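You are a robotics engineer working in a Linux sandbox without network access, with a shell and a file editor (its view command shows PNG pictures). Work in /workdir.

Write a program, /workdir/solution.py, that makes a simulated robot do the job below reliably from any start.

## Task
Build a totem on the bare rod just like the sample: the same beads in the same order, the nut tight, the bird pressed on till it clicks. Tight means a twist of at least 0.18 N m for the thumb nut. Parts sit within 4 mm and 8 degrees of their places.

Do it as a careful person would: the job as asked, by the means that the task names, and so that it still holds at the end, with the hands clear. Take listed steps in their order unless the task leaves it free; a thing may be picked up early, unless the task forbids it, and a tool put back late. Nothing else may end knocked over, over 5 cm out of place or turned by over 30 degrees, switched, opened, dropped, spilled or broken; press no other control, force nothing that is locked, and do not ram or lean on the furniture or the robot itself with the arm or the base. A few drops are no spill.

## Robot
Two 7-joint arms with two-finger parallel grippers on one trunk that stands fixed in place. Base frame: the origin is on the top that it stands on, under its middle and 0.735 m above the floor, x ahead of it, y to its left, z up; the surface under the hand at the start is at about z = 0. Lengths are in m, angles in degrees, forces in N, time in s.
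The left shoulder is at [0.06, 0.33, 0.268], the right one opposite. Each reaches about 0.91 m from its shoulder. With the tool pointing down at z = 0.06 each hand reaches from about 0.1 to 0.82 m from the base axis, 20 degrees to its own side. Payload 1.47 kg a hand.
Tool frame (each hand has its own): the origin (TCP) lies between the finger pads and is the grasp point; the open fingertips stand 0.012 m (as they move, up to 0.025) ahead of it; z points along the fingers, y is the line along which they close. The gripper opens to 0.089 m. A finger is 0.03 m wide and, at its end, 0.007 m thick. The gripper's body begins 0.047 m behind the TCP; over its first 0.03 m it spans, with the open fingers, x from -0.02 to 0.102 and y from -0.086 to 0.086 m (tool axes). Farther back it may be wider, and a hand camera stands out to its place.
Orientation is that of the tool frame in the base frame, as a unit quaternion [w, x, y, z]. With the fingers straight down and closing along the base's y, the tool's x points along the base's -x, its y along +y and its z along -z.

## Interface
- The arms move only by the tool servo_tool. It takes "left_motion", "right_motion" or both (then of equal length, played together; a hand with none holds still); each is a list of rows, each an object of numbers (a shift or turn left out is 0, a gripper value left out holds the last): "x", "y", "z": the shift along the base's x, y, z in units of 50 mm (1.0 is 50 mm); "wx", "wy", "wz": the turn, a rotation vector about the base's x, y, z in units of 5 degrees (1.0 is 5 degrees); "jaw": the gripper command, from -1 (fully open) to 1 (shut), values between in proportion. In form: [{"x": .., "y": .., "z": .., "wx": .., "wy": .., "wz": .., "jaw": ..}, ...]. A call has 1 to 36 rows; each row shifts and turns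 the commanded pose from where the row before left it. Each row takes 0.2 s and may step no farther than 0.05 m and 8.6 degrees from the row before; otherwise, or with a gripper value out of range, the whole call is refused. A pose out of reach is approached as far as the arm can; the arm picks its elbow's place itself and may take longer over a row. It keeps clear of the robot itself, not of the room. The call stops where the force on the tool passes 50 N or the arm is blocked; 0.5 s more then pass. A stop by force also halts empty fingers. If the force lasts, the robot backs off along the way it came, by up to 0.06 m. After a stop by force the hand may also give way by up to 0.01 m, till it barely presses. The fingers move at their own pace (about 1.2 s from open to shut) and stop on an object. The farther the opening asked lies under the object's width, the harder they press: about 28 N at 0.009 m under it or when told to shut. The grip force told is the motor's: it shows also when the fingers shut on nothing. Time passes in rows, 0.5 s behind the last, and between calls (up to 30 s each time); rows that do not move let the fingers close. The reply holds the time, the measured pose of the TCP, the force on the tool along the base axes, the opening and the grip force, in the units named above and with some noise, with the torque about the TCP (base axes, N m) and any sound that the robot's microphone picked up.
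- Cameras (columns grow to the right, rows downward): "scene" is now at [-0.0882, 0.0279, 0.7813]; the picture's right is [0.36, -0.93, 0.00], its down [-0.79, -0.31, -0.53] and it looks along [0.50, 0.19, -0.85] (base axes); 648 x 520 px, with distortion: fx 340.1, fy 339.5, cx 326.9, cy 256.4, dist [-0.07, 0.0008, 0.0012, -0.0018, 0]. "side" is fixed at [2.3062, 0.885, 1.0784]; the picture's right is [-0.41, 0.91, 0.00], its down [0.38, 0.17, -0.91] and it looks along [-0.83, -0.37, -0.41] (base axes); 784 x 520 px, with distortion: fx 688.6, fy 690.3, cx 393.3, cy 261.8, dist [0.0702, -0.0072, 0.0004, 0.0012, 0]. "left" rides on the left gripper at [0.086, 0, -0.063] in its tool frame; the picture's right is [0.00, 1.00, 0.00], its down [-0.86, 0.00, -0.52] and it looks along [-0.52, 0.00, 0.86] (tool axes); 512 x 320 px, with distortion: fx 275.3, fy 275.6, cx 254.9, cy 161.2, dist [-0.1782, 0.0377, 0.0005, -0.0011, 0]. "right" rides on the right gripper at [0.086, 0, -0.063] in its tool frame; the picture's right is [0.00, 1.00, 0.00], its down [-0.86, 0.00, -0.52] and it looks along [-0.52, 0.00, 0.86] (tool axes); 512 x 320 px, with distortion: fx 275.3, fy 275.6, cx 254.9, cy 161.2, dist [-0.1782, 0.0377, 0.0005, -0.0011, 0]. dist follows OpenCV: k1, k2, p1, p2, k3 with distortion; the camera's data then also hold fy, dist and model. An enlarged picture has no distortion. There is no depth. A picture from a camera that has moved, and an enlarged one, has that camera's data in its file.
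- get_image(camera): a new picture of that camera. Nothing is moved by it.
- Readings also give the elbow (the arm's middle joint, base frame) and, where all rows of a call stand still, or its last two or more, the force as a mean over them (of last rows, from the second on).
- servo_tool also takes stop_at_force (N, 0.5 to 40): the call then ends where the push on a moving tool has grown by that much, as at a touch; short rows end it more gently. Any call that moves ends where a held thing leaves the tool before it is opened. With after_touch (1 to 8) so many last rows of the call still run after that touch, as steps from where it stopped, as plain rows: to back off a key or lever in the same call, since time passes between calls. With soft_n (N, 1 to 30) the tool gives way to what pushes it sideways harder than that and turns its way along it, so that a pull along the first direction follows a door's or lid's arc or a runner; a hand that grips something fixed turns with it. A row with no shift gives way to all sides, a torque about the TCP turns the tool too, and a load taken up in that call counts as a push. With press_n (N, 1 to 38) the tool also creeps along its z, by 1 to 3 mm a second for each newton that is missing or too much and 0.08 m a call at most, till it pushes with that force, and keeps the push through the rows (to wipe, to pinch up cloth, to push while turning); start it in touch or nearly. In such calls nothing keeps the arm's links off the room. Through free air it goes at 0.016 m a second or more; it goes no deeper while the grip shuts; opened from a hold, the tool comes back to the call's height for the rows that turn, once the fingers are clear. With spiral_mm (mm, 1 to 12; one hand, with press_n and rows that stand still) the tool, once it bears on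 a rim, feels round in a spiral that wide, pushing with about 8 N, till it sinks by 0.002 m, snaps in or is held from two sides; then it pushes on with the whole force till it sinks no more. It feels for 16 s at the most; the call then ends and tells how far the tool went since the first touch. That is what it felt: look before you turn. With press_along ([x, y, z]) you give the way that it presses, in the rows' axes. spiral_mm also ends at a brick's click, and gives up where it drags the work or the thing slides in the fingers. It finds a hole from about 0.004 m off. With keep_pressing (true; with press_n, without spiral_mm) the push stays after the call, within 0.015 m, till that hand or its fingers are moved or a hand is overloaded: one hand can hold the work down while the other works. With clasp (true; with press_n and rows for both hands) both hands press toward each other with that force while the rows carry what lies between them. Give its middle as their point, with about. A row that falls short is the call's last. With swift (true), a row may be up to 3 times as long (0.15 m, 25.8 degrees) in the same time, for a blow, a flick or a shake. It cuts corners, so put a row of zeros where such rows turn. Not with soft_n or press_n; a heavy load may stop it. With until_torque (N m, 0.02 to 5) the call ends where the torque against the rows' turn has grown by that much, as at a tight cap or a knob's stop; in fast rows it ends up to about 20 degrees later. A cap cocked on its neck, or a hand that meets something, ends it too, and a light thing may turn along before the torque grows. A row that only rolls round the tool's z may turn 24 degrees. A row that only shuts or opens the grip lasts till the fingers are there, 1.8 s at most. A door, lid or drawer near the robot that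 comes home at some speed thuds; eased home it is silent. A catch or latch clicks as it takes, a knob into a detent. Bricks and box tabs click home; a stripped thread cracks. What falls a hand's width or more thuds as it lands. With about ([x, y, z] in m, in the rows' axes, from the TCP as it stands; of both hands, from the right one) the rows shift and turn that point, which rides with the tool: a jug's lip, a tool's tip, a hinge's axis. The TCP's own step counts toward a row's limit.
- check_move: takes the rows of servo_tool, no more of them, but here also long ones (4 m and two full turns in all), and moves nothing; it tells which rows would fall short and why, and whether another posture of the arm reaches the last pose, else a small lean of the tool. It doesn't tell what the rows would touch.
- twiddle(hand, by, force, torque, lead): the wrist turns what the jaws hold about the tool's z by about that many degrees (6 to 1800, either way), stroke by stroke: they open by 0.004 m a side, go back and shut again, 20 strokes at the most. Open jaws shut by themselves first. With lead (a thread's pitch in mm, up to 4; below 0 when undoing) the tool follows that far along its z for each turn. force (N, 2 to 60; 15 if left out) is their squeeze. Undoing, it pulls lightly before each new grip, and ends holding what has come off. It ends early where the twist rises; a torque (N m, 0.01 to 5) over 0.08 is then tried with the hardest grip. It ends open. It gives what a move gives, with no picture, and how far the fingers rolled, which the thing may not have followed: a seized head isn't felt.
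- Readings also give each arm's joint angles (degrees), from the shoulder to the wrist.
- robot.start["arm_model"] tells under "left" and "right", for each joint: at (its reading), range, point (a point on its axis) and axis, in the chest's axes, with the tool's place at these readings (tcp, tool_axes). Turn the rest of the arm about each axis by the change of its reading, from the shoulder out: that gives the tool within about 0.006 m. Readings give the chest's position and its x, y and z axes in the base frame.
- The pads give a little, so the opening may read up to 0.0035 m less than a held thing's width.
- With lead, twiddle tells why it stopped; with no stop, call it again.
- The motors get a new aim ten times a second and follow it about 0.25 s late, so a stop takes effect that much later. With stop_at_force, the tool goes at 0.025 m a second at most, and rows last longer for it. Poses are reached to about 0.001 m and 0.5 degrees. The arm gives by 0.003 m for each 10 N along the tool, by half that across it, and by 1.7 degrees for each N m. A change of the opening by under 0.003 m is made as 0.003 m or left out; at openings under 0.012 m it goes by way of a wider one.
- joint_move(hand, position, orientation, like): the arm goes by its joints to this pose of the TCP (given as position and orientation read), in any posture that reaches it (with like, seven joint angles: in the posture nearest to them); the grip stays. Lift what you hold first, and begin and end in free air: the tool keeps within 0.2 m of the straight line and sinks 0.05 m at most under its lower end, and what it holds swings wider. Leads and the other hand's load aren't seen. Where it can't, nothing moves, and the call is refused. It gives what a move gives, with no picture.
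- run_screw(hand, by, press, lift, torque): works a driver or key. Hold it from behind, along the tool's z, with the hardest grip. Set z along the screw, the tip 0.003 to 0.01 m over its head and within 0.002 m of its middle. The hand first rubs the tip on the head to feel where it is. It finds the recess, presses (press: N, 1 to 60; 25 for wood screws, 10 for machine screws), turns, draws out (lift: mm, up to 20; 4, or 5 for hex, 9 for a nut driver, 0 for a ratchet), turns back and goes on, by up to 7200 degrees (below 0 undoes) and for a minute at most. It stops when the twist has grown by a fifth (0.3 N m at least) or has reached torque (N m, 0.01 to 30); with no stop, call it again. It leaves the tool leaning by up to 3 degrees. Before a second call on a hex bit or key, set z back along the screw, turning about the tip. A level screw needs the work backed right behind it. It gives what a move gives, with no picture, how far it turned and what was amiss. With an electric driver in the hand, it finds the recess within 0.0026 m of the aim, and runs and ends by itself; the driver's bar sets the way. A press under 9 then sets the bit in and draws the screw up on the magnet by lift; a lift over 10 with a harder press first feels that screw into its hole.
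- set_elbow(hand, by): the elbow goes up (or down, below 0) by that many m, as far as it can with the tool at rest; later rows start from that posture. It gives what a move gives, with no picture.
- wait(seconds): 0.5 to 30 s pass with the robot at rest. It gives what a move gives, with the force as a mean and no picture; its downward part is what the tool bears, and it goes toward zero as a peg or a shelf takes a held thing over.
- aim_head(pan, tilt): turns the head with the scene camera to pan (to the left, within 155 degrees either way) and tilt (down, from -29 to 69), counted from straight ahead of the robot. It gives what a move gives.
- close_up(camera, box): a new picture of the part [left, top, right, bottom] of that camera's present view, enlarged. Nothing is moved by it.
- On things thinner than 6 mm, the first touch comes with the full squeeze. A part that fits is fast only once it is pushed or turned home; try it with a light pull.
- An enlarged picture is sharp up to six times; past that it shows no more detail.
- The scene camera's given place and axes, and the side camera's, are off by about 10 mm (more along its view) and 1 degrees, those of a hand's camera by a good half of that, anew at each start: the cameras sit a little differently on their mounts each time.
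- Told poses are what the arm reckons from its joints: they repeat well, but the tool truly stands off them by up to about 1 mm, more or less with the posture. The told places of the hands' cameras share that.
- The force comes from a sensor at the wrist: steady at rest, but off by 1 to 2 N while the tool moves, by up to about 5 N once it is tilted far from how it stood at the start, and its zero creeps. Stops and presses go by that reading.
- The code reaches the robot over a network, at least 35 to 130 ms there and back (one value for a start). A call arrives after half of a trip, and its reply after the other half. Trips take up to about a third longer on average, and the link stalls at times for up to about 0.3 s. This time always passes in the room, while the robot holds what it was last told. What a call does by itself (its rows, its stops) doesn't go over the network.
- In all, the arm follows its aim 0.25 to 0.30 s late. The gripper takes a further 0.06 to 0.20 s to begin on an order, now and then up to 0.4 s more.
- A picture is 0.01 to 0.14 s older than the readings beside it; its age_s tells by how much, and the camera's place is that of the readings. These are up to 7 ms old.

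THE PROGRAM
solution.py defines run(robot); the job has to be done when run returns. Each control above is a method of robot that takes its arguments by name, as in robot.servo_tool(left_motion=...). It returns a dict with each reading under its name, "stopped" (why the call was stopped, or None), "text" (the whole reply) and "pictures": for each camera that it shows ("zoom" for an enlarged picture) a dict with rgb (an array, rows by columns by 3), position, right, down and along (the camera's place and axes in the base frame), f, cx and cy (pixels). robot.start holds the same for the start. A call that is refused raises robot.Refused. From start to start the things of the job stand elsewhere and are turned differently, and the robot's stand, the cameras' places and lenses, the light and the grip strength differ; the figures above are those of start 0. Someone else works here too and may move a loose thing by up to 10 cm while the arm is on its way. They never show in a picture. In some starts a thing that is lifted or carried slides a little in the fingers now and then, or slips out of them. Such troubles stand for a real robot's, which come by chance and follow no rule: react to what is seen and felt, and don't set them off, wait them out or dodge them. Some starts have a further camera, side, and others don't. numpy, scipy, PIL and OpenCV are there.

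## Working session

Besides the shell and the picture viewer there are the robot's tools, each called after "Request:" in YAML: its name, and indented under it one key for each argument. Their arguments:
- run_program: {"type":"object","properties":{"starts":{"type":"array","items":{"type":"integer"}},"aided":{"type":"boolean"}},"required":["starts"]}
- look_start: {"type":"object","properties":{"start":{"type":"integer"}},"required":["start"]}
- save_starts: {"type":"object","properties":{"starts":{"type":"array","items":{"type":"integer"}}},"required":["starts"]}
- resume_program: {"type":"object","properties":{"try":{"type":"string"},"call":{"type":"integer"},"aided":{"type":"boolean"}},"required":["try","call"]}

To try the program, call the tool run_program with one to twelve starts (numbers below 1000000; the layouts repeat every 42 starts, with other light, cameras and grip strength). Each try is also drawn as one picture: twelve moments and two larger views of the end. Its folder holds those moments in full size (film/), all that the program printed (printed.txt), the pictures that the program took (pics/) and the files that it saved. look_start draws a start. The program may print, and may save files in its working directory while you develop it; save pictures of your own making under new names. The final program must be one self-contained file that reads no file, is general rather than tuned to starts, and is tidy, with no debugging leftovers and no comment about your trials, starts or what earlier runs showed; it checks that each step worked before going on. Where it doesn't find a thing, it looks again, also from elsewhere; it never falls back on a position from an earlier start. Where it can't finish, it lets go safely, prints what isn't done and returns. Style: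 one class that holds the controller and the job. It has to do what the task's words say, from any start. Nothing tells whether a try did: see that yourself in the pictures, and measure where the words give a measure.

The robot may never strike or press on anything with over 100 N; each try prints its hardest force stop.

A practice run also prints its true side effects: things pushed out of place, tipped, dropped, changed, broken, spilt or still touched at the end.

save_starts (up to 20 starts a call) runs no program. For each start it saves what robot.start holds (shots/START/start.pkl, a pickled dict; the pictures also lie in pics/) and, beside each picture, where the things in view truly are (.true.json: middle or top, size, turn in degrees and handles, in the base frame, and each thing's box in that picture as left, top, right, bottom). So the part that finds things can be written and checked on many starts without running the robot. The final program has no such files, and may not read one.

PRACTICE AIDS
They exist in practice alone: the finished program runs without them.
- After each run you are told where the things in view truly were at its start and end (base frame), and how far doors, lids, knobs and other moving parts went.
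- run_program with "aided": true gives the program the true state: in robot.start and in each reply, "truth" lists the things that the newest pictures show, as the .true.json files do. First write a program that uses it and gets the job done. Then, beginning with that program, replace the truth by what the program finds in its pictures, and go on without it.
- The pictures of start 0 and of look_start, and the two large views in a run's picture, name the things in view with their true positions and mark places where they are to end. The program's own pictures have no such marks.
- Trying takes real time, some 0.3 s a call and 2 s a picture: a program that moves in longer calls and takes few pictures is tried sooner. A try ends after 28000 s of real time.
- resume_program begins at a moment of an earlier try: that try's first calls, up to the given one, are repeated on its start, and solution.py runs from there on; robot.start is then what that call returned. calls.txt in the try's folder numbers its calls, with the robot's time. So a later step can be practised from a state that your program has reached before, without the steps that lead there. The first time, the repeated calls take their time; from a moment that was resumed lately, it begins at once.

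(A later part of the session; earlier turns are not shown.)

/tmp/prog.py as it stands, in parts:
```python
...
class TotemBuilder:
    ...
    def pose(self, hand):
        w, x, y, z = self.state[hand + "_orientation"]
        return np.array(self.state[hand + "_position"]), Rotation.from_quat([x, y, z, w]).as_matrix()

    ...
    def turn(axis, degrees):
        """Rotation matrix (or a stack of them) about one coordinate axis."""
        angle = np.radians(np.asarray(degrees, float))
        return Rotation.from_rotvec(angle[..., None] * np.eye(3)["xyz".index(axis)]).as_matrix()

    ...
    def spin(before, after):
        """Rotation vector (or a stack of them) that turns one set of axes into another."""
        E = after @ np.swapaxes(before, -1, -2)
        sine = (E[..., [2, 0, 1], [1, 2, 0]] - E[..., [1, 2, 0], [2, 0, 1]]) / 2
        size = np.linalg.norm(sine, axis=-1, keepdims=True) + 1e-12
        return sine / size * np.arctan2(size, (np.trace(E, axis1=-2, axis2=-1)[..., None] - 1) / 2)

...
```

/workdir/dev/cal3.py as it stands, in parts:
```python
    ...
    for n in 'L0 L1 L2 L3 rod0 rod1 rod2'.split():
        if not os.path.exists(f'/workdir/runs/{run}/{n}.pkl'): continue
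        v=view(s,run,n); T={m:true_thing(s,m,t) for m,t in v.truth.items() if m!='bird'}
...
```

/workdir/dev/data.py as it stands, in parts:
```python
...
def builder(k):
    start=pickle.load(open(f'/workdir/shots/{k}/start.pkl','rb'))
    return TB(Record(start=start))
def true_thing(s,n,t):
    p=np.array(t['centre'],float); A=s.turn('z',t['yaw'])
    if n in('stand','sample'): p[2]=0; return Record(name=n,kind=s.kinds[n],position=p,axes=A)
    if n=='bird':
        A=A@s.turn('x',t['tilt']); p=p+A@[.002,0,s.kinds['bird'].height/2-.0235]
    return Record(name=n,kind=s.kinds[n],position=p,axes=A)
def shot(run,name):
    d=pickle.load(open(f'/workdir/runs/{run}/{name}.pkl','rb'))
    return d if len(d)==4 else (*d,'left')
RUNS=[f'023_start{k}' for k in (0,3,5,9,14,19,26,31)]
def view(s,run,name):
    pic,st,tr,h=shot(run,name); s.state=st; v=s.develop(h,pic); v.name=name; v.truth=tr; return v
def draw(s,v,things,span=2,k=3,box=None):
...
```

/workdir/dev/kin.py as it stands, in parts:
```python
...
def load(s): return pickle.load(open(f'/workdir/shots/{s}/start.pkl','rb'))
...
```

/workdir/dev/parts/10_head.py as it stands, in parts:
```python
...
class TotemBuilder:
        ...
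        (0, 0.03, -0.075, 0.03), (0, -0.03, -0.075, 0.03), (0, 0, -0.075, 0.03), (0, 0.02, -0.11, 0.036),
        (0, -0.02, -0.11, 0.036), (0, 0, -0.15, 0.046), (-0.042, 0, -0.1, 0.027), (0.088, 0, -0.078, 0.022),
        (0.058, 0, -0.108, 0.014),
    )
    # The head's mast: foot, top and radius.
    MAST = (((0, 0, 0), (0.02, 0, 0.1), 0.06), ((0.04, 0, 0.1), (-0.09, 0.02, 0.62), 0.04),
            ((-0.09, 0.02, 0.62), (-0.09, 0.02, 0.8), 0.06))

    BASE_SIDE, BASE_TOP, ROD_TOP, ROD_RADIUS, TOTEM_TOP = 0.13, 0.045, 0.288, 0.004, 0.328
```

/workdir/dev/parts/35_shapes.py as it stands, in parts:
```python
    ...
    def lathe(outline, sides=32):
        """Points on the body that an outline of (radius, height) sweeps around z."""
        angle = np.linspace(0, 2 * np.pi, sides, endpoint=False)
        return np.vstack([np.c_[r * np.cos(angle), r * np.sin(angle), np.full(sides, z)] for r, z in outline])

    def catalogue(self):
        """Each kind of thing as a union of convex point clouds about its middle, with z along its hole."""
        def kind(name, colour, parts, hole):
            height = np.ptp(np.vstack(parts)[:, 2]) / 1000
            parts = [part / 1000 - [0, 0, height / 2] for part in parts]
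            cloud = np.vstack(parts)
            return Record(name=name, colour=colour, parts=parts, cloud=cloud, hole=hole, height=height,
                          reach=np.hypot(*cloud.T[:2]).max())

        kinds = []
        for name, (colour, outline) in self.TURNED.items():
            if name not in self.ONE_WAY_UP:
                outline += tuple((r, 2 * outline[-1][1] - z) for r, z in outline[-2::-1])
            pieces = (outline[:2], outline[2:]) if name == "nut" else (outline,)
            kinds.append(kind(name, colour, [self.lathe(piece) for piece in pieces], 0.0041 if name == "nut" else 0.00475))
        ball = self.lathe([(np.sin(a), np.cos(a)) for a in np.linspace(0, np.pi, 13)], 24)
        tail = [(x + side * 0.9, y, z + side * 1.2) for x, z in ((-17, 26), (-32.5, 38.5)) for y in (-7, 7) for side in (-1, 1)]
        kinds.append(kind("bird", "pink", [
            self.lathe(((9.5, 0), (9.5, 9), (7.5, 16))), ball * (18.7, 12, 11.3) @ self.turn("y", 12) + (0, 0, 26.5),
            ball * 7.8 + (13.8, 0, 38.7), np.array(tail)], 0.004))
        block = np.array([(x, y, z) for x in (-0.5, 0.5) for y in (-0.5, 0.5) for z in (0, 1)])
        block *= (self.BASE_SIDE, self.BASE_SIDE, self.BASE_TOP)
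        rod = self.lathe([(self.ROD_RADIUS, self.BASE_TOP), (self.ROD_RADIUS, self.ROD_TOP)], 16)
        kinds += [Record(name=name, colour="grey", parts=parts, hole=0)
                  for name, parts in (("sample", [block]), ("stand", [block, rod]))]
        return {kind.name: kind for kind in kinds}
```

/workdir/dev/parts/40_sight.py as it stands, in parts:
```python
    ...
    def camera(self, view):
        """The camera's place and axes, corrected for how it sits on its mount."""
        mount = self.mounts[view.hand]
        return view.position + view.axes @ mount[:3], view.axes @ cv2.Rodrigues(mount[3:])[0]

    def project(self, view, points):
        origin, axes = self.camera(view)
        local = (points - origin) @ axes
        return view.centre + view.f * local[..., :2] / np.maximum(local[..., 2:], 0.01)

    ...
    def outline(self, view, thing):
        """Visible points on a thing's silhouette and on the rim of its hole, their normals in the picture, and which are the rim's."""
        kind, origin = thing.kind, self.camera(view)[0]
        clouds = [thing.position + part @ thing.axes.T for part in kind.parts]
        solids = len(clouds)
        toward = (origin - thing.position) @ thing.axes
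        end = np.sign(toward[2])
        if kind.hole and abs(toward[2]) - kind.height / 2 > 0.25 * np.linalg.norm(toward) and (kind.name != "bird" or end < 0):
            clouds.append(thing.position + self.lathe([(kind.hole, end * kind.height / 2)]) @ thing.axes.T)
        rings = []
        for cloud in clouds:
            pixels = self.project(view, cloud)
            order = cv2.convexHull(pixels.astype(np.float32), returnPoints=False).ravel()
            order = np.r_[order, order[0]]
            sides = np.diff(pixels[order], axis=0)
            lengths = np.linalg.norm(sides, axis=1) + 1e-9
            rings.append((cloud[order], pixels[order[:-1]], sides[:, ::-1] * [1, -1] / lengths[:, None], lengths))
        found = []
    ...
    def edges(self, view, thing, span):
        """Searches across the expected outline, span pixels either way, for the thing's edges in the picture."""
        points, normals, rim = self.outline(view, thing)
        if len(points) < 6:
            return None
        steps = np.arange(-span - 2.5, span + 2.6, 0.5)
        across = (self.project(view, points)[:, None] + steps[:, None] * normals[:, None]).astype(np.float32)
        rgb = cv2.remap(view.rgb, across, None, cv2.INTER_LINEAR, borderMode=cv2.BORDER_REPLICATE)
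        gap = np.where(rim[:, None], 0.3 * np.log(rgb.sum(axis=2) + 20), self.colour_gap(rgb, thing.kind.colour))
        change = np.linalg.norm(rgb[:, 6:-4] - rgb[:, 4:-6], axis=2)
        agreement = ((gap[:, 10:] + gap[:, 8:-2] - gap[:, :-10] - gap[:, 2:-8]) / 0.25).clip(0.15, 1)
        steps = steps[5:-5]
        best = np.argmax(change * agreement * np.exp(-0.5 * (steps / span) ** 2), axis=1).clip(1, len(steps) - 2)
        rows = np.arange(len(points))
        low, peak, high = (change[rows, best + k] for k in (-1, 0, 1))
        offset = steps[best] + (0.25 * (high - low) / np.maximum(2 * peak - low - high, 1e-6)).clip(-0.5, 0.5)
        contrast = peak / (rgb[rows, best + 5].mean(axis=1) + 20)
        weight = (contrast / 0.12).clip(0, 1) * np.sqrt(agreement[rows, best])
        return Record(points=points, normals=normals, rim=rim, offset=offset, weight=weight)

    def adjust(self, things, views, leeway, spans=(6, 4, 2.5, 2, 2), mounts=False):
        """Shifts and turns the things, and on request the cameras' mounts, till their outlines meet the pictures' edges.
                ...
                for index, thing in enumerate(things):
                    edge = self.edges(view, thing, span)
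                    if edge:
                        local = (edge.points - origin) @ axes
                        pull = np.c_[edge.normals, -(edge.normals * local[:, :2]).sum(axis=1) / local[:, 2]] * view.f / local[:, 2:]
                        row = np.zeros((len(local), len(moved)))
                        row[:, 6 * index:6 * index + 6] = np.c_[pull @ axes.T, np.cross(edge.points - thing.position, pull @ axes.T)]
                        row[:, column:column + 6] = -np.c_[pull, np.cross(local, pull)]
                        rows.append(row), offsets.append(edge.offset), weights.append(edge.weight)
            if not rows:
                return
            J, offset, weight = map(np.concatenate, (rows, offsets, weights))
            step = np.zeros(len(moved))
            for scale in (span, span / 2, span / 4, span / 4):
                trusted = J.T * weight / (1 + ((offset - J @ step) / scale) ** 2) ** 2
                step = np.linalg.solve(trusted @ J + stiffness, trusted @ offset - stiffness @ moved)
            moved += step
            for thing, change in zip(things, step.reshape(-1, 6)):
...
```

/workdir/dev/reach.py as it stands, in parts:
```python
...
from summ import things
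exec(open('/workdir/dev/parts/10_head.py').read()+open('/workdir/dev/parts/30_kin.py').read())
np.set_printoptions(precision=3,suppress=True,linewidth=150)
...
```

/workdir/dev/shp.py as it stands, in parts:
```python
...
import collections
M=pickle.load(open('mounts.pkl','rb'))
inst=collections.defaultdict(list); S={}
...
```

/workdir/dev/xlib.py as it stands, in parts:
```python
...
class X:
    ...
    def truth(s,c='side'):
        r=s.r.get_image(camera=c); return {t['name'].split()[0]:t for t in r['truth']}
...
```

View /tmp/m.png

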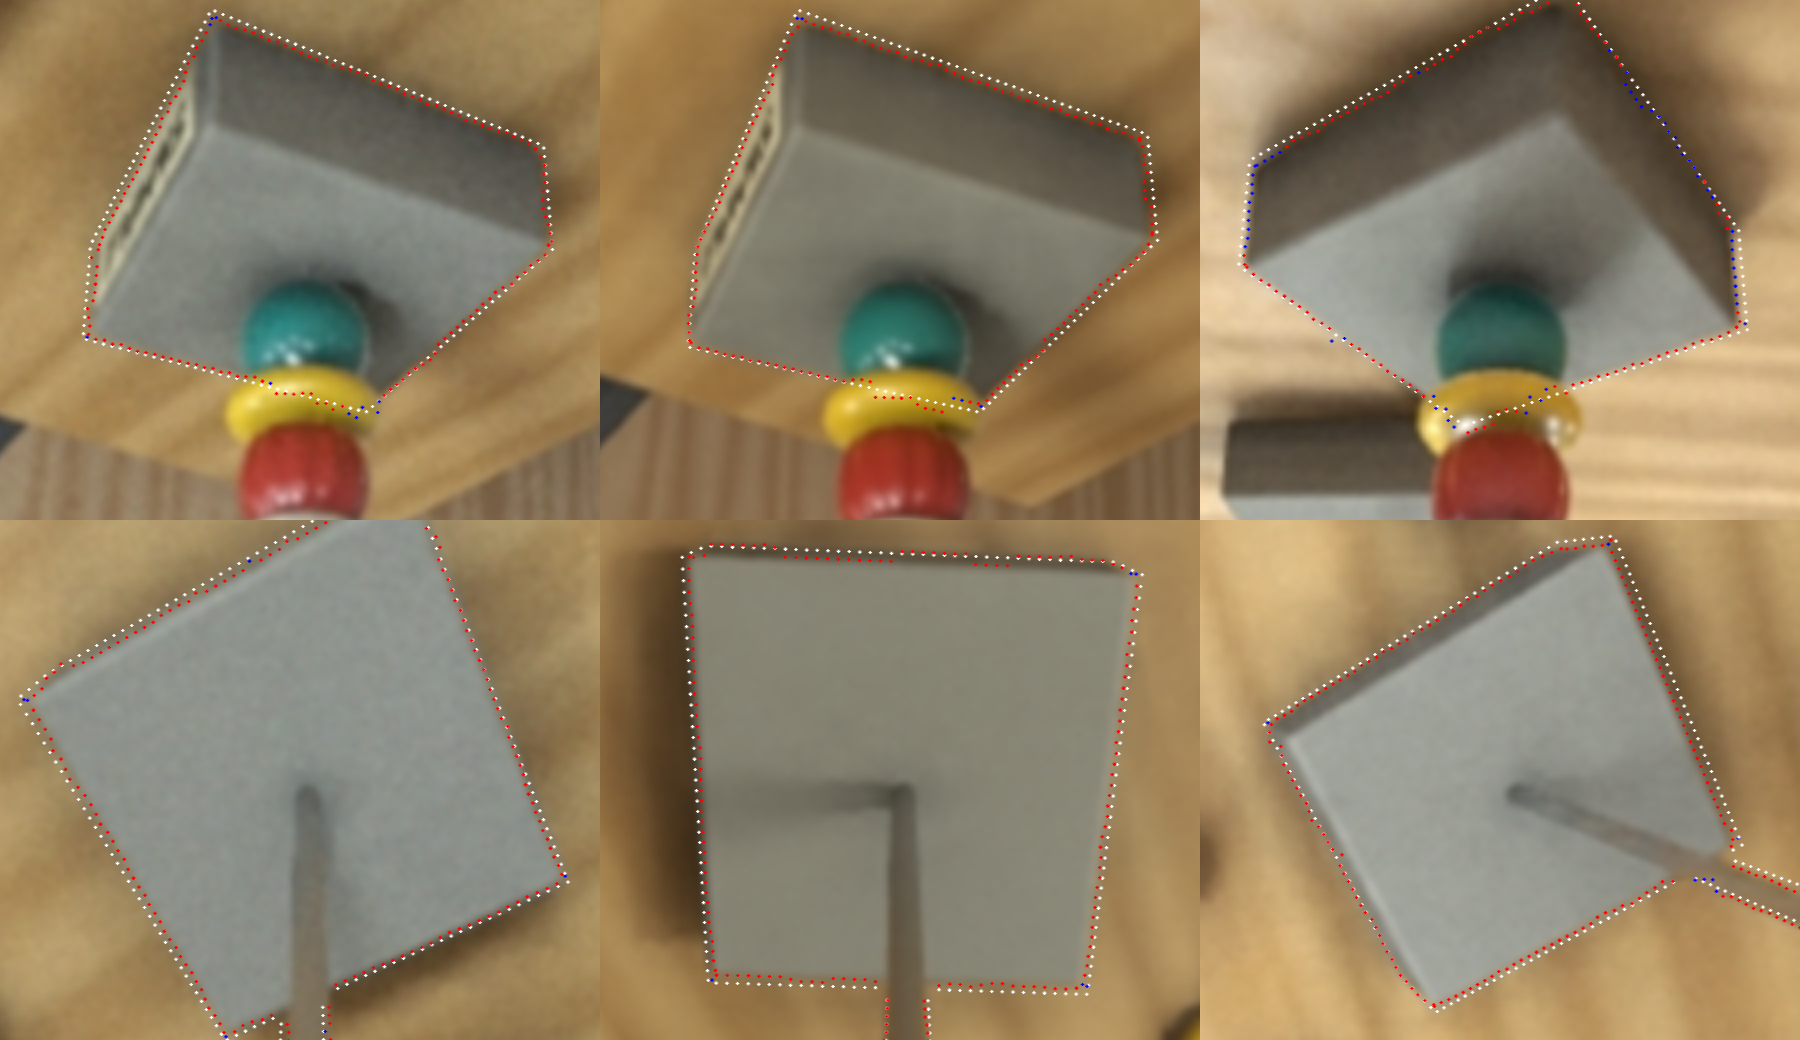

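```bash
cd /workdir/dev && python3 - <<'E'
s=open('parts/35_shapes.py').read()
a=s.index('    def catalogue')
s=s[:a]+'''    def catalogue(self):
        """Each kind of thing as a union of convex point clouds, with z along its hole or rod.

        ends are the circles (radius, height) that close the hole or the rod. Loose things are centred on their middle.
        """
        def loose(name, colour, parts, hole, ends=(-1, 1)):
            height = np.ptp(np.vstack(parts)[:, 2]) / 1000
            parts = [part / 1000 - [0, 0, height / 2] for part in parts]
            cloud = np.vstack(parts)
            return Record(name=name, colour=colour, parts=parts, ends=[(hole, end * height / 2) for end in ends],
                          cloud=cloud, height=height, reach=np.hypot(*cloud.T[:2]).max())

        kinds = []
        for name, (colour, outline) in self.TURNED.items():
            if name not in self.ONE_WAY_UP:
                outline += tuple((r, 2 * outline[-1][1] - z) for r, z in outline[-2::-1])
            pieces, hole = ((outline[:2], outline[2:]), 0.0041) if name == "nut" else ((outline,), 0.00475)
            kinds.append(loose(name, colour, [self.lathe(piece) for piece in pieces], hole))
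        ball = self.lathe([(np.sin(a), np.cos(a)) for a in np.linspace(0, np.pi, 13)], 24)
        tail = [(x + side * 0.9, y, z + side * 1.2) for x, z in ((-17, 26), (-32.5, 38.5)) for y in (-7, 7) for side in (-1, 1)]
        kinds.append(loose("bird", "pink", [
            self.lathe(((9.5, 0), (9.5, 9), (7.5, 16))), ball * (18.7, 12, 11.3) @ self.turn("y", 12) + (0, 0, 26.5),
            ball * 7.8 + (13.8, 0, 38.7), np.array(tail)], 0.004, ends=(-1,)))
        corners = np.array([(x, y, z) for x in (-1, 1) for y in (-1, 1) for z in (-1, 1)])
        half = np.array([self.BASE_SIDE, self.BASE_SIDE, self.BASE_TOP]) / 2
        block = np.vstack([corners * (half - self.BEVEL * (1 - face)) + [0, 0, half[2]] for face in np.eye(3)])
        rod = self.lathe([(0.0039, self.BASE_TOP), (0.0039, self.ROD_TOP - 0.0007), (self.CAP, self.ROD_TOP)], 16)
        kinds.append(Record(name="sample", colour="grey", parts=[block], ends=[]))
        kinds.append(Record(name="stand", colour="grey", parts=[block, rod], ends=[(self.CAP, self.ROD_TOP)]))
        return {kind.name: kind for kind in kinds}
'''
open('parts/35_shapes.py','w').write(s)
s=open('parts/10_head.py').read()
s=s.replace("    BASE_SIDE, BASE_TOP, ROD_TOP, ROD_RADIUS, TOTEM_TOP = 0.13, 0.045, 0.288, 0.004, 0.328","    BASE_SIDE, BASE_TOP, ROD_TOP, TOTEM_TOP = 0.13, 0.045, 0.288, 0.328\n    BEVEL, CAP = 0.003, 0.0032")
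open('parts/10_head.py','w').write(s)
s=open('parts/40_sight.py').read()
a=s.index("        toward = (origin"); b=s.index("        rings = []")
s=s[:a]+'''        for radius, height in kind.ends:
            toward = (origin - thing.position) @ thing.axes - [0, 0, height]
            if toward[2] * np.sign(height) > 0.25 * np.linalg.norm(toward):
                clouds.append(thing.position + self.lathe([(radius, height)]) @ thing.axes.T)
'''+s[b:]
s=s.replace('''.clip(0.15, 1)
''','''.clip(0.15, 1)
        if thing.kind.name == "stand":
            agreement[points[:, 2] > 2 * self.BASE_TOP] = 1
''')
open('parts/40_sight.py','w').write(s)
E
cat > shp2.py <<'E'
from data import *
import collections
M=pickle.load(open('mounts.pkl','rb')); I=[]
for run in RUNS:
    k=int(run.split('start')[1]); s=builder(k); s.mounts=M[k]
    for n in 'rod0 rod1 rod2 ball_over L0 L1 L2 L3'.split():
        if os.path.exists(f'/workdir/runs/{run}/{n}.pkl') and (k,n)!=(0,'ball_over'): I.append((k,s,view(s,run,n)))
for side,bev,top in ((.13,.003,.288),(.129,.003,.288),(.128,.002,.288),(.128,.003,.288),(.13,.004,.288),(.129,.003,.287)):
    TB.BASE_SIDE,TB.BEVEL,TB.ROD_TOP=side,bev,top; K=s.catalogue(); R=collections.defaultdict(list); E=[]; ims=[]
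    for k,s,v in I:
        s.kinds=K; n=v.name; T=true_thing(s,'stand',v.truth['stand']); p0=T.position.copy()
        s.adjust([T],[v],np.array([.01,.01,.0001,2e-3,2e-3,.05]),spans=(4,3,2)); e=s.edges(v,T,2.5)
        if not e: continue
        o,ax=s.camera(v); mm=e.offset*((e.points-o)@ax)[:,2]/v.f*1000; z=e.points[:,2]; r=np.hypot(*(e.points-T.position).T[:2])
        R['top']+=list(mm[(r>.02)&(z>.04)]); R['bottom']+=list(mm[(r>.02)&(z<.005)])
        if n[0]=='L': continue
        rod=r<.02; R['rod']+=list(mm[rod&(z<.255)]); R['thread']+=list(mm[rod&(z>.26)&(z<.286)]); R['cap']+=list(mm[e.rim])
        d=T.position+T.axes@[0,0,top]-p0-[0,0,top]; x=(p0-o)*[1,1,0]; x/=np.linalg.norm(x); E.append((d@x*1000,np.cross(x,d)[2]*1000))
        if n=='rod0' or n=='ball_over':
            u=s.project(v,T.position+T.axes@[0,0,.278]).astype(int); ims.append(draw(s,v,[T],k=6,box=(u[0]-18,u[1]-30,u[0]+18,u[1]+25)))
    print(side,bev,top,{a:np.percentile(b,[25,50,75]).round(2).tolist() for a,b in R.items()},'tip err',np.mean(E,0).round(2),np.std(E,0).round(2))
while len(ims)%8: ims.append(ims[0]*0)
cv2.imwrite('/tmp/m.png',np.vstack([np.hstack(ims[i:i+8]) for i in range(0,len(ims),8)])[:,:,::-1])
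E
python3 shp2.py
```

```text
0.13 0.003 0.288 {'top': [-1.41, -0.74, -0.19], 'bottom': [-1.54, -0.47, -0.05], 'rod': [-0.24, -0.1, -0.01], 'thread': [-0.28, -0.08, 0.02], 'cap': [-0.2, -0.02, 0.34]} tip err [0.   0.22] [0.91 0.87]
0.129 0.003 0.288 {'top': [-0.77, -0.34, 0.04], 'bottom': [-1.45, -0.25, 0.14], 'rod': [-0.25, -0.1, -0.01], 'thread': [-0.3, -0.08, 0.03], 'cap': [-0.19, -0.02, 0.3]} tip err [-0.1   0.22] [0.97 0.87]
0.128 0.002 0.288 {'top': [-0.58, -0.1, 0.2], 'bottom': [-1.11, -0.21, 0.21], 'rod': [-0.25, -0.11, -0.01], 'thread': [-0.28, -0.09, 0.03], 'cap': [-0.19, -0.01, 0.36]} tip err [-0.12  0.22] [1.01 0.87]
0.128 0.003 0.288 {'top': [-0.32, 0.06, 0.47], 'bottom': [-1.06, -0.1, 0.41], 'rod': [-0.25, -0.1, -0.01], 'thread': [-0.29, -0.09, 0.02], 'cap': [-0.19, -0.02, 0.32]} tip err [-0.11  0.22] [1.02 0.87]
0.13 0.004 0.288 {'top': [-1.11, -0.54, -0.01], 'bottom': [-1.39, -0.32, 0.07], 'rod': [-0.24, -0.1, -0.01], 'thread': [-0.28, -0.08, 0.03], 'cap': [-0.2, -0.02, 0.4]} tip err [0.   0.22] [0.91 0.87]
0.129 0.003 0.287 {'top': [-0.88, -0.4, 0.0], 'bottom': [-0.85, -0.16, 0.21], 'rod': [-0.23, -0.07, 0.02], 'thread': [-0.26, -0.05, 0.05], 'cap': [-0.17, 0.01, 0.41]} tip err [0.62 0.22] [1.   0.87]
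```

View /tmp/m.png

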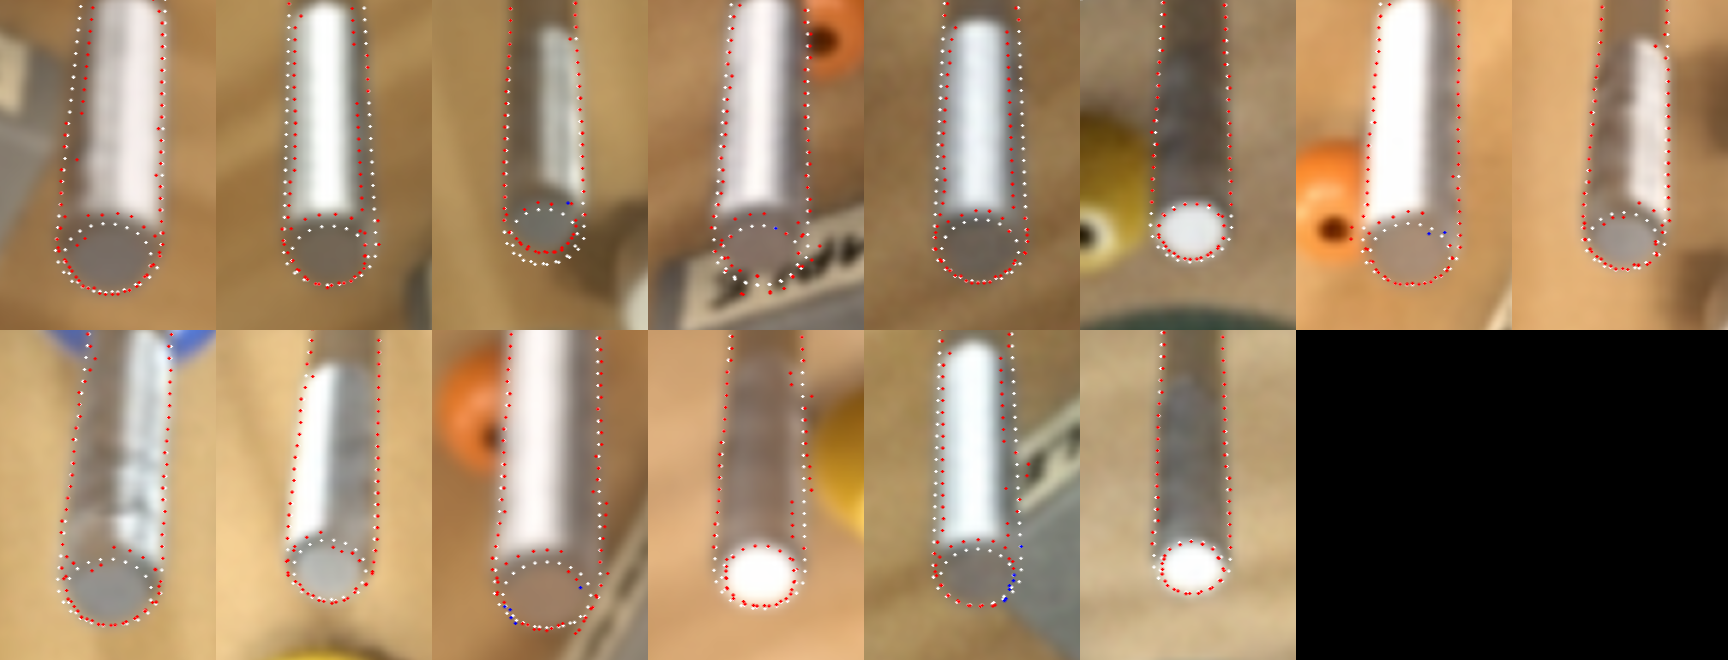

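```bash
cd /workdir/dev && python3 - <<'E'
s=open('parts/10_head.py').read()
s=s.replace("= 0.13, 0.045, 0.288, 0.328\n    BEVEL, CAP = 0.003, 0.0032","= 0.128, 0.045, 0.288, 0.328")
open('parts/10_head.py','w').write(s)
s=open('parts/35_shapes.py').read()
s=s.replace("self.BEVEL","0.0027").replace("self.CAP","0.0032")
open('parts/35_shapes.py','w').write(s)
E
cat > cal.py <<'E'
from data import *
import time
REST=np.array([.02,.02,1e-4,1e-3,1e-3,.3]); REF=pickle.load(open('mounts.pkl','rb'))
M={}; ALL=[]
for run in RUNS:
    k=int(run.split('start')[1]); s=builder(k)
    V=[view(s,run,n) for n in sys.argv[1].split() if os.path.exists(f'/workdir/runs/{run}/{n}.pkl')]
    tr=V[-1].truth; T={n:true_thing(s,n,t) for n,t in tr.items()}; P0={n:t.position.copy() for n,t in T.items()}
    s.things={n:T[n] for n in('stand','sample')}
    t0=time.time(); s.adjust(list(T.values()),V,REST,spans=(10,8,5,3,2,2),mounts=True); t0=time.time()-t0
    E=np.array([T[n].position-P0[n] for n in T])*1000; d={h:s.mounts[h]-REF[k][h] for h in s.HANDS}
    print(k,'dL',(d['left'][:3]*1000).round(1),np.degrees(d['left'][3:]).round(2),'dR',(d['right'][:3]*1000).round(1),np.degrees(d['right'][3:]).round(2),'err mean',E.mean(0)[:2].round(1),'sd',E.std(0)[:2].round(1),'max %.1f'%np.abs(E).max(),list(T)[np.abs(E).max(1).argmax()])
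    M[k]=dict(s.mounts); s.threaded=[]; line=''
    for n in 'ball saucer melon drum diamond bell berry nut'.split():
        if not os.path.exists(f'/workdir/runs/{run}/{n}_over.pkl'): continue
        v=view(s,run,n+'_over'); t=v.truth[n]
        if t['centre'][2]<.2 or t['tilt']>2 or abs(s.pose('left')[1][2,2])<.99: continue
        s.threaded=[m for m in v.truth if m not in('stand','sample',n) and .05<v.truth[m]['centre'][2]]
        B=true_thing(s,n,t); S=true_thing(s,'stand',v.truth['stand']); rel0=B.position-S.position-[0,0,.288+B.kind.height/2]
        v.robot=np.vstack([v.robot[v.robot[:,3]>.01]])
        B.position=B.position+np.random.randn(3)*.002; s.adjust([B],[v],np.array([.005,.005,.005,.03,.03,.03]),spans=(12,8,4,2.5,2))
        v.robot=np.vstack([v.robot,[*B.position,B.kind.reach]])
        S.position=T['stand'].position.copy(); s.adjust([S],[v],np.array([.005,.005,.0007,.002,.002,.05]),spans=(5,4,3,2,2))
        rel=B.position-B.axes[:,2]*B.kind.height/2-S.position-S.axes[:,2]*.288; d=(rel-rel0)@s.pose('left')[1]*1000; ALL.append(d)
        line+=' %s %s %.1f°'%(n[:4],d.round(1),np.degrees(np.arccos(B.axes[2,2])))
    print('   ',line)
print(np.mean(ALL,0),np.std(ALL,0))
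pickle.dump(M,open('/tmp/mounts.pkl','wb'))
E
python3 cal.py "R1 R2 L0 L1 L2 L3"; python3 cal.py "R1 R2 L0 L1 L2 L3 sample rod0 rod1 rod2" | grep -v "^   "
```

```text
0 dL [ 0.9 -1.9 -1.1] [-0.15 -0.23  0.18] dR [ 0.8 -1.3  1.8] [-0.13 -0.2   0.16] err mean [ 0.9 -0.2] sd [0.9 0.9] max 2.4 bell
     sauc [ 3.9  0.8 -0.9] 0.5° melo [ 0.2  0.5 -0.8] 0.4° drum [-0.5 -0.4 -0.2] 1.0° bell [ 4.7 -2.5 -5.4] 1.4° berr [ 1.2 -0.2 -0.9] 0.6°
3 dL [-0.9  0.4 -0.3] [0.06 0.04 0.04] dR [-1.1  2.1 -1. ] [ 0.09  0.09 -0.06] err mean [0.4 0.9] sd [0.4 0.5] max 1.5 sample
     ball [ 2.   0.6 -3.5] 2.0° sauc [ 1.8  0.4 -1.8] 0.1° melo [-0.2 -0.  -1.2] 0.4° drum [-0.6  0.9 -0.3] 0.6° diam [ 1.8 -0.2 -1.2] 0.5° bell [ 1.  -0.2 -1.3] 1.2° berr [ 2.1  0.3 -2.7] 0.4° nut [ 2.  -0.2 -2.2] 1.0°
5 dL [-0.2  1.7 -0. ] [ 0.11  0.11 -0.19] dR [ 2.1  2.1 -0.8] [ 0.26 -0.21 -0.15] err mean [ 0.3 -1.7] sd [0.3 0.5] max 2.7 nut
    
9 dL [ 0.9  0.3 -1.2] [-0.07 -0.09  0.02] dR [ 1.8  1.7 -1.2] [ 0.17 -0.13  0.15] err mean [-1.2 -1.1] sd [0.5 0.6] max 2.2 bell
     ball [ 3.5  0.5 -4. ] 1.7° sauc [ 1.7 -0.6 -0.9] 0.8° melo [-0.4 -0.4 -1.3] 1.3° drum [ 0.5  0.3 -1.2] 0.6° diam [-0.   0.9 -0.9] 1.5° berr [ 0.6  0.6 -0.8] 0.1° nut [ 2.  -0.  -0.8] 0.5°
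14 dL [-0.6 -1.4  0.3] [-0.21  0.09 -0.04] dR [1.2 2.9 1.3] [ 0.2  -0.02 -0.06] err mean [-1.2  0.6] sd [0.7 0.4] max 2.7 bird
     ball [ 1.4  0.5 -2.2] 1.6°
19 dL [ 0.3 -0.7 -1.5] [-0.11 -0.07 -0.08] dR [ 1.   2.1 -0.2] [ 0.17 -0.15 -0.06] err mean [ 1.  -0.7] sd [0.4 0.4] max 2.1 bird
     ball [ 1.9  0.1 -1.8] 2.2° sauc [ 2.1 -0.  -1. ] 0.3° melo [ 0.5  0.2 -0.6] 0.1° diam [ 2.3  0.4 -1.5] 1.3° bell [ 4.7  1.5 -6.1] 2.5° nut [-0.5  0.3 -0.1] 0.9°
26 dL [ 0.6  1.5 -0. ] [ 0.14 -0.01 -0.12] dR [ 3.4  1.7 -1. ] [ 0.2  -0.29 -0.17] err mean [ 0.2 -1.4] sd [0.5 0.6] max 2.6 bird
     ball [ 2.3  0.5 -2.1] 0.3° sauc [ 2.2  0.1 -1.5] 0.7° drum [-0.6 -1.5  0.5] 1.2° bell [ 1.7  0.6 -1.7] 0.9° berr [-0.2  0.3 -0.7] 0.5° nut [-0.5 -0.4 -0.6] 0.1°
31 dL [0.4 1.1 0.5] [ 0.05  0.02 -0.16] dR [-1.6  3.2 -0.6] [ 0.23  0.18 -0.06] err mean [-0.7  0.5] sd [0.8 0.6] max 2.7 sample
     ball [ 1.4  0.8 -2.7] 1.5° sauc [ 2.6  0.7 -1.3] 0.2° melo [-0.7  0.2 -0.1] 0.4° drum [-0.6  0.4  0.5] 0.4° berr [ 0.3 -0.  -0.6] 0.0° nut [-1.1  0.1  0.5] 0.9°
[ 1.1936  0.1478 -1.4127] [1.4923 0.6614 1.4007]
0 dL [-0.6 -0.2 -1.6] [-0.06 -0.02  0.02] dR [ 0.9 -1.3 -1. ] [-0.13 -0.18  0.05] err mean [ 1.1 -0.6] sd [0.8 0.6] max 2.5 bird
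3 dL [-0.1 -0.  -0.7] [ 0.04 -0.06  0.1 ] dR [-1.3  1.9 -1.1] [0.04 0.1  0.02] err mean [0.5 1. ] sd [0.4 0.5] max 1.7 nut
5 dL [-1.   1.3 -0.6] [ 0.09  0.17 -0.09] dR [ 2.4  2.  -1.7] [ 0.22 -0.23 -0.11] err mean [ 0.3 -1.7] sd [0.3 0.5] max 2.7 nut
9 dL [ 0.5  0.  -1.5] [-0.08 -0.06  0.06] dR [ 1.7  1.4 -1.6] [ 0.13 -0.12  0.15] err mean [-1. -1.] sd [0.6 0.6] max 2.1 bell
14 dL [-1.6 -1.4 -0.4] [-0.23  0.15 -0.  ] dR [1.4 2.6 0.6] [ 0.17 -0.02 -0.08] err mean [-1.2  0.8] sd [0.5 0.4] max 2.4 bird
19 dL [-0.3 -0.6 -1.7] [-0.11  0.01 -0.1 ] dR [ 1.2  2.  -0.6] [ 0.17 -0.15 -0.11] err mean [ 1. -1.] sd [0.4 0.4] max 2.1 bird
26 dL [ 0.4  1.3 -0. ] [ 0.15  0.01 -0.05] dR [ 3.8  1.7 -1. ] [ 0.2  -0.34 -0.16] err mean [ 0.3 -1.5] sd [0.5 0.7] max 3.3 bird
31 dL [-0.4  0.  -0.6] [-0.    0.    0.09] dR [ 0.   3.  -1.6] [0.19 0.04 0.09] err mean [-0.6  0.2] sd [0.5 0.5] max 1.3 stand
[ 1.1251  0.285  -1.4631] [1.221  0.5977 0.9229]
```

```bash
cd /workdir; grep -h SLID runs/023*/printed.txt | cut -c1-200; cd dev; python3 - <<'E'
from data import *
for run in RUNS:
    k=int(run.split('start')[1]); s=builder(k)
    for n in 'ball saucer melon drum diamond bell berry nut'.split():
        try: a=shot(run,n+'_grip'); b=shot(run,n+'_over')
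        except FileNotFoundError: continue
        r=[]
        for pic,st,tr,h in (a,b):
            s.state=st; P,A=s.pose(h); r.append((np.array(tr[n]['centre'])-P)@A*1000)
        if np.abs(r[0]-r[1]).max()>2.2 or b[2][n]['tilt']>1: print(k,n,r[0].round(1),(r[1]-r[0]).round(1),b[2][n]['tilt'],b[2][n]['centre'],a[1]['left_opening'],b[1]['left_opening'])
        elif k==3: print(k,n,r[0].round(1),a[1]['left_opening'],b[1]['left_opening'],b[1]['left_grasp_force'])
E
```

```text
SLID ball [  86.114  -184.8745 -323.0081] [0.425, -0.027, 0.02] 0 0.0
SLID berry [0.3205 0.4593 0.1991] [0.443, 0.192, 0.337] 6 0.0348
SLID melon [ 127.9116   -7.2366 -322.1901] [0.551, 0.125, 0.018] 180 0.0
SLID diamond [-0.9172 -0.421  -5.3011] [0.422, 0.131, 0.332] 4 0.0508
SLID bell [ 231.1153   -2.7842 -322.5995] [0.716, 0.149, 0.017] 0 0.0
0 ball [60.6  2.7  6.7] [ -88.4 -184.7  322.5] 0 [0.425, -0.027, 0.02] 0.0 0.0
3 ball [-0.8 -0.5  7.2] 0.0467 0.0467 27.7
3 saucer [-0.   0.3 17.5] 0.056 0.056 27.1
3 melon [-0.1 -0.4  8.6] 0.0464 0.0464 27.6
3 drum [-0.6 -0.2 12.7] 0.04 0.04 28.0
3 diamond [ 0.2 -0.1 11.7] 0.0515 0.0515 27.2
3 bell [-0.1  0.2 10. ] 0.052 0.052 27.3
3 berry [ 0.1 -0.1 12.3] 0.0355 0.0355 27.5
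3 nut [ 0.5 -0.2 19.2] 0.0296 0.0296 28.1
9 bell [ 0.1 -0.5 10.7] [   2.5 -230.2  323.3] 0 [0.716, 0.149, 0.017] 0.0516 0.0
19 berry [ 1.   0.2 12.3] [-0.5 -0.2 -0.2] 6 [0.443, 0.192, 0.337] 0.0351 0.0348
26 melon [-1.7 -0.6  8.9] [-40.4 124.4 321.1] 180 [0.551, 0.125, 0.018] 0.0456 0.0
26 diamond [ 0.1  0.2 11.9] [-0.7 -0.8  5.3] 4 [0.422, 0.131, 0.332] 0.0508 0.0508
```

```bash
cd /workdir/dev && python3 - <<'E'
s=open('parts/40_sight.py').read()
s=s.replace('''                        rows.append(row), offsets.append(edge.offset), weights.append(edge.weight)
''','''                        # Blur makes a whole outline look a little wider or narrower, so its size counts for little.
                        mean = 0.93 * np.outer(~edge.rim, edge.weight * ~edge.rim) / (edge.weight @ ~edge.rim + 1e-6)
                        rows.append(row - mean @ row)
                        offsets.append(edge.offset - mean @ edge.offset)
                        weights.append(edge.weight)
''')
open('parts/40_sight.py','w').write(s)
s=open('cal.py').read()
a=s.index("        v=view(s,run,n+'_over')"); b=s.index("        v.robot=np.vstack([v.robot,[*B")
s=s[:a]+'''        g=view(s,run,n+'_grip'); P0_,A0=s.pose('left'); B=true_thing(s,n,g.truth[n]); B.position[2]=B.kind.height/2
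        if NOF: g.robot=g.robot[g.robot[:,3]>.01]
        B.position[:2]+=np.random.randn(2)*.002; s.adjust([B],[g],REST,spans=(12,8,4,2.5,2)); e0=(B.position-g.truth[n]['centre'])@A0*1000
        v=view(s,run,n+'_over'); t=v.truth[n]; P1,A1=s.pose('left')
        if t['centre'][2]<.2 or abs(A1[2,2])<.99: continue
        if NOF: v.robot=v.robot[v.robot[:,3]>.01]
        B.position=P1+A1@A0.T@(B.position-P0_); B.axes=A1@A0.T@B.axes; b0=B.position.copy()
        s.threaded=[m for m in v.truth if m not in('stand','sample',n) and .05<v.truth[m]['centre'][2]]
        S=true_thing(s,'stand',v.truth['stand']); rel0=t['centre']-S.position-[0,0,.288+B.kind.height/2]
        s.adjust([B],[v],np.array([.0003,.0003,.01,.05,.05,.05]),spans=(12,8,4,2.5,2)); tilt=np.degrees(s.spin(A1@A0.T@s.turn('z',g.truth[n]['yaw']),B.axes)@A1)
        SL.append(np.r_[(B.position-b0)@A1*1000,tilt[:2]])
        if np.abs(SL[-1]).max()>1.7: print('      moved',k,n,SL[-1].round(1),t['tilt'])
        if np.linalg.norm(B.position-b0)<.002 and np.linalg.norm(tilt[:2])<2.5: B.position=b0; B.axes=np.eye(3)
'''+s[b:]
s=s.replace("M={}; ALL=[]","M={}; ALL=[]; SL=[]; NOF=len(sys.argv)>2").replace("' %s %s %.1f°'%(n[:4],d.round(1),np.degrees(np.arccos(B.axes[2,2])))","' %s %s'%(n[:4],d.round(1))")
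s=s.replace("print(np.mean(ALL,0),np.std(ALL,0))","print(np.mean(ALL,0),np.std(ALL,0),'slide',np.median(SL,0),np.median(np.abs(SL),0)*1.5)")
open('cal.py','w').write(s)
E
python3 cal.py "R1 R2 L0 L1 L2 L3" ; python3 cal.py "R1 R2 L0 L1 L2 L3" nof | grep -v dL
```

```text
0 dL [-0.1 -2.5  0.1] [-0.19 -0.1   0.21] dR [ 0.8 -1.6  2.3] [-0.13 -0.2   0.09] err mean [ 1.1 -0.2] sd [0.9 0.9] max 2.4 bell
     sauc [ 4.4  0.2 -0. ] melo [ 1.9  0.7 -1.1] drum [ 2.1 -0.3 -0.6] bell [4.2 1.9 0.1] berr [3.4 0.7 0.1]
3 dL [-0.7  0.3 -0.5] [0.05 0.01 0.02] dR [-0.9  1.  -1.3] [ 0.01  0.08 -0.07] err mean [0.5 0.8] sd [0.6 0.6] max 1.9 sample
      moved 3 ball [ 0.1 -0.2  2.1  0.9  2.8] 1
      moved 3 saucer [ 0.  -0.2  1.7  1.   2.8] 0
     ball [-1.5  0.2  1. ] sauc [0.1 0.6 1.8] melo [-1.1  0.3 -0. ] drum [-1.7  0.8  0.2] diam [-1.3  0.5  0.7] bell [-1.8  0.9  0.6] berr [ 0.5  0.2 -1.4] nut [ 1.4 -0.1 -1.2]
5 dL [0.2 1.5 0.2] [ 0.12  0.07 -0.14] dR [ 2.6  1.6 -0.3] [ 0.21 -0.25 -0.13] err mean [ 0.3 -1.7] sd [0.4 0.4] max 2.6 sample
    
9 dL [ 0.9  0.2 -1. ] [-0.07 -0.1   0.03] dR [ 1.8  1.4 -1.4] [ 0.16 -0.11  0.13] err mean [-1.2 -1.1] sd [0.5 0.6] max 2.1 bell
     ball [ 0.7  1.  -1.2] sauc [ 1.3 -0.5  0.4] melo [-0.   0.1 -0.4] drum [ 0.4  0.5 -0.4] diam [-2.1  0.3  0.2] berr [ 0.5  0.9 -0.1] nut [-0.1 -0.2  0. ]
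14 dL [-0.4 -1.4  0.4] [-0.2   0.06 -0.05] dR [1.  2.5 0.8] [ 0.17  0.   -0.07] err mean [-1.1  0.6] sd [0.7 0.4] max 2.8 bird
     ball [ 0.8  0.3 -0.4]
19 dL [ 0.2 -0.5 -1.4] [-0.1  -0.04 -0.11] dR [ 0.9  0.8 -0.1] [ 0.07 -0.13 -0.11] err mean [ 1.  -0.8] sd [0.5 0.3] max 2.5 bird
      moved 19 berry [ 0.1 -0.1 -1.2 -5.5 -0.2] 6
      moved 19 nut [ 0.   0.1  2.3  0.2 -1. ] 0
     ball [-0.4 -0.1 -0.6] sauc [ 2.   0.6 -0.5] melo [0.4 0.2 0.1] diam [ 0.9  0.2 -0.9] bell [1.  0.8 0.8] berr [ 1.   1.9 -1. ] nut [-2.8  0.   2. ]
26 dL [1.3 1.2 1. ] [ 0.14 -0.05 -0.14] dR [3.1 1.4 0.4] [ 0.2  -0.29 -0.15] err mean [ 0.3 -1.5] sd [0.6 0.7] max 2.7 sample
      moved 26 diamond [-0.1 -0.6  4.9 -0.3  5.3] 4
     ball [ 0.9  1.4 -0.2] sauc [ 3.3 -0.5 -0.6] drum [ 0.5  0.7 -0.3] diam [ 3.7  0.6 -0.7] bell [ 0.9 -0.3 -0.5] berr [-0.5  1.1 -0.3] nut [-1.  -0.3  0. ]
31 dL [0.4 1.2 0.5] [ 0.05  0.01 -0.19] dR [-1.4  2.9 -0.7] [ 0.23  0.18 -0.06] err mean [-0.7  0.4] sd [0.9 0.6] max 3.0 sample
     ball [-2.2  0.4 -0.2] sauc [ 1.8  0.9 -0. ] melo [-1.6 -0.4  0.8] drum [-0.7 -0.   0.6] berr [-1.  -0.5  0.8] nut [-1.6 -0.   0.9]
[ 0.4071  0.3736 -0.0452] [1.7675 0.5825 0.7524] slide [ 0.0331 -0.0922 -0.0333  0.0846 -0.073 ] [0.0811 0.287  0.6612 0.4895 0.9174]
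     sauc [ 4.4  0.2 -0. ] melo [ 1.9  0.7 -1.1] drum [ 2.1 -0.3 -0.6] bell [4.2 1.9 0.1] berr [3.4 0.6 0.1]
      moved 3 ball [ 0.1 -0.2  2.2  1.   3. ] 1
      moved 3 saucer [ 0.  -0.2  1.8  1.2  2.4] 0
     ball [-1.5  0.1  1. ] sauc [0.1 0.6 1.9] melo [-1.1  0.3 -0. ] drum [-1.7  0.9  0.2] diam [-1.3  0.5  0.7] bell [-1.8  0.9  0.6] berr [ 0.5  0.2 -1.4] nut [ 1.5 -0.1 -1.2]
    
     ball [ 0.6  1.  -1.2] sauc [ 1.3 -0.5  0.4] melo [-0.   0.  -0.4] drum [ 0.4  0.3 -0.4] diam [-2.2  0.4  0.2] berr [ 0.5  0.9 -0.1] nut [ 2.  -0.1  0.3]
     ball [ 0.8  0.3 -0.5]
      moved 19 berry [ 0.1 -0.1 -1.2 -5.5 -0.3] 6
      moved 19 nut [ 0.1 -0.1  0.4  0.4 -2.2] 0
     ball [-0.4 -0.1 -0.6] sauc [ 1.8  0.7 -0.6] melo [0.4 0.1 0.1] diam [ 0.9  0.1 -0.9] bell [0.9 0.8 0.8] berr [ 1.1  1.9 -1. ] nut [-0.7  0.3 -0.3]
      moved 26 diamond [-0.1 -0.6  4.8 -0.   4.8] 4
     ball [ 1.   1.3 -0.2] sauc [ 3.3 -0.5 -0.6] drum [ 0.4  0.7 -0.3] diam [ 3.5  0.4 -0.8] bell [ 0.9 -0.3 -0.5] berr [-0.5  1.1 -0.2] nut [-1.  -0.4  0. ]
     ball [-2.3  0.4 -0.2] sauc [ 1.8  0.9 -0. ] melo [-1.6 -0.3  0.8] drum [-0.7 -0.   0.6] berr [-1.1 -0.5  0.8] nut [-1.5 -0.   0.9]
[ 0.4955  0.3717 -0.094 ] [1.7183 0.5794 0.6939] slide [ 0.038  -0.0454 -0.1111  0.1235 -0.2558] [0.0768 0.3515 0.6225 0.5904 1.075 ]
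```

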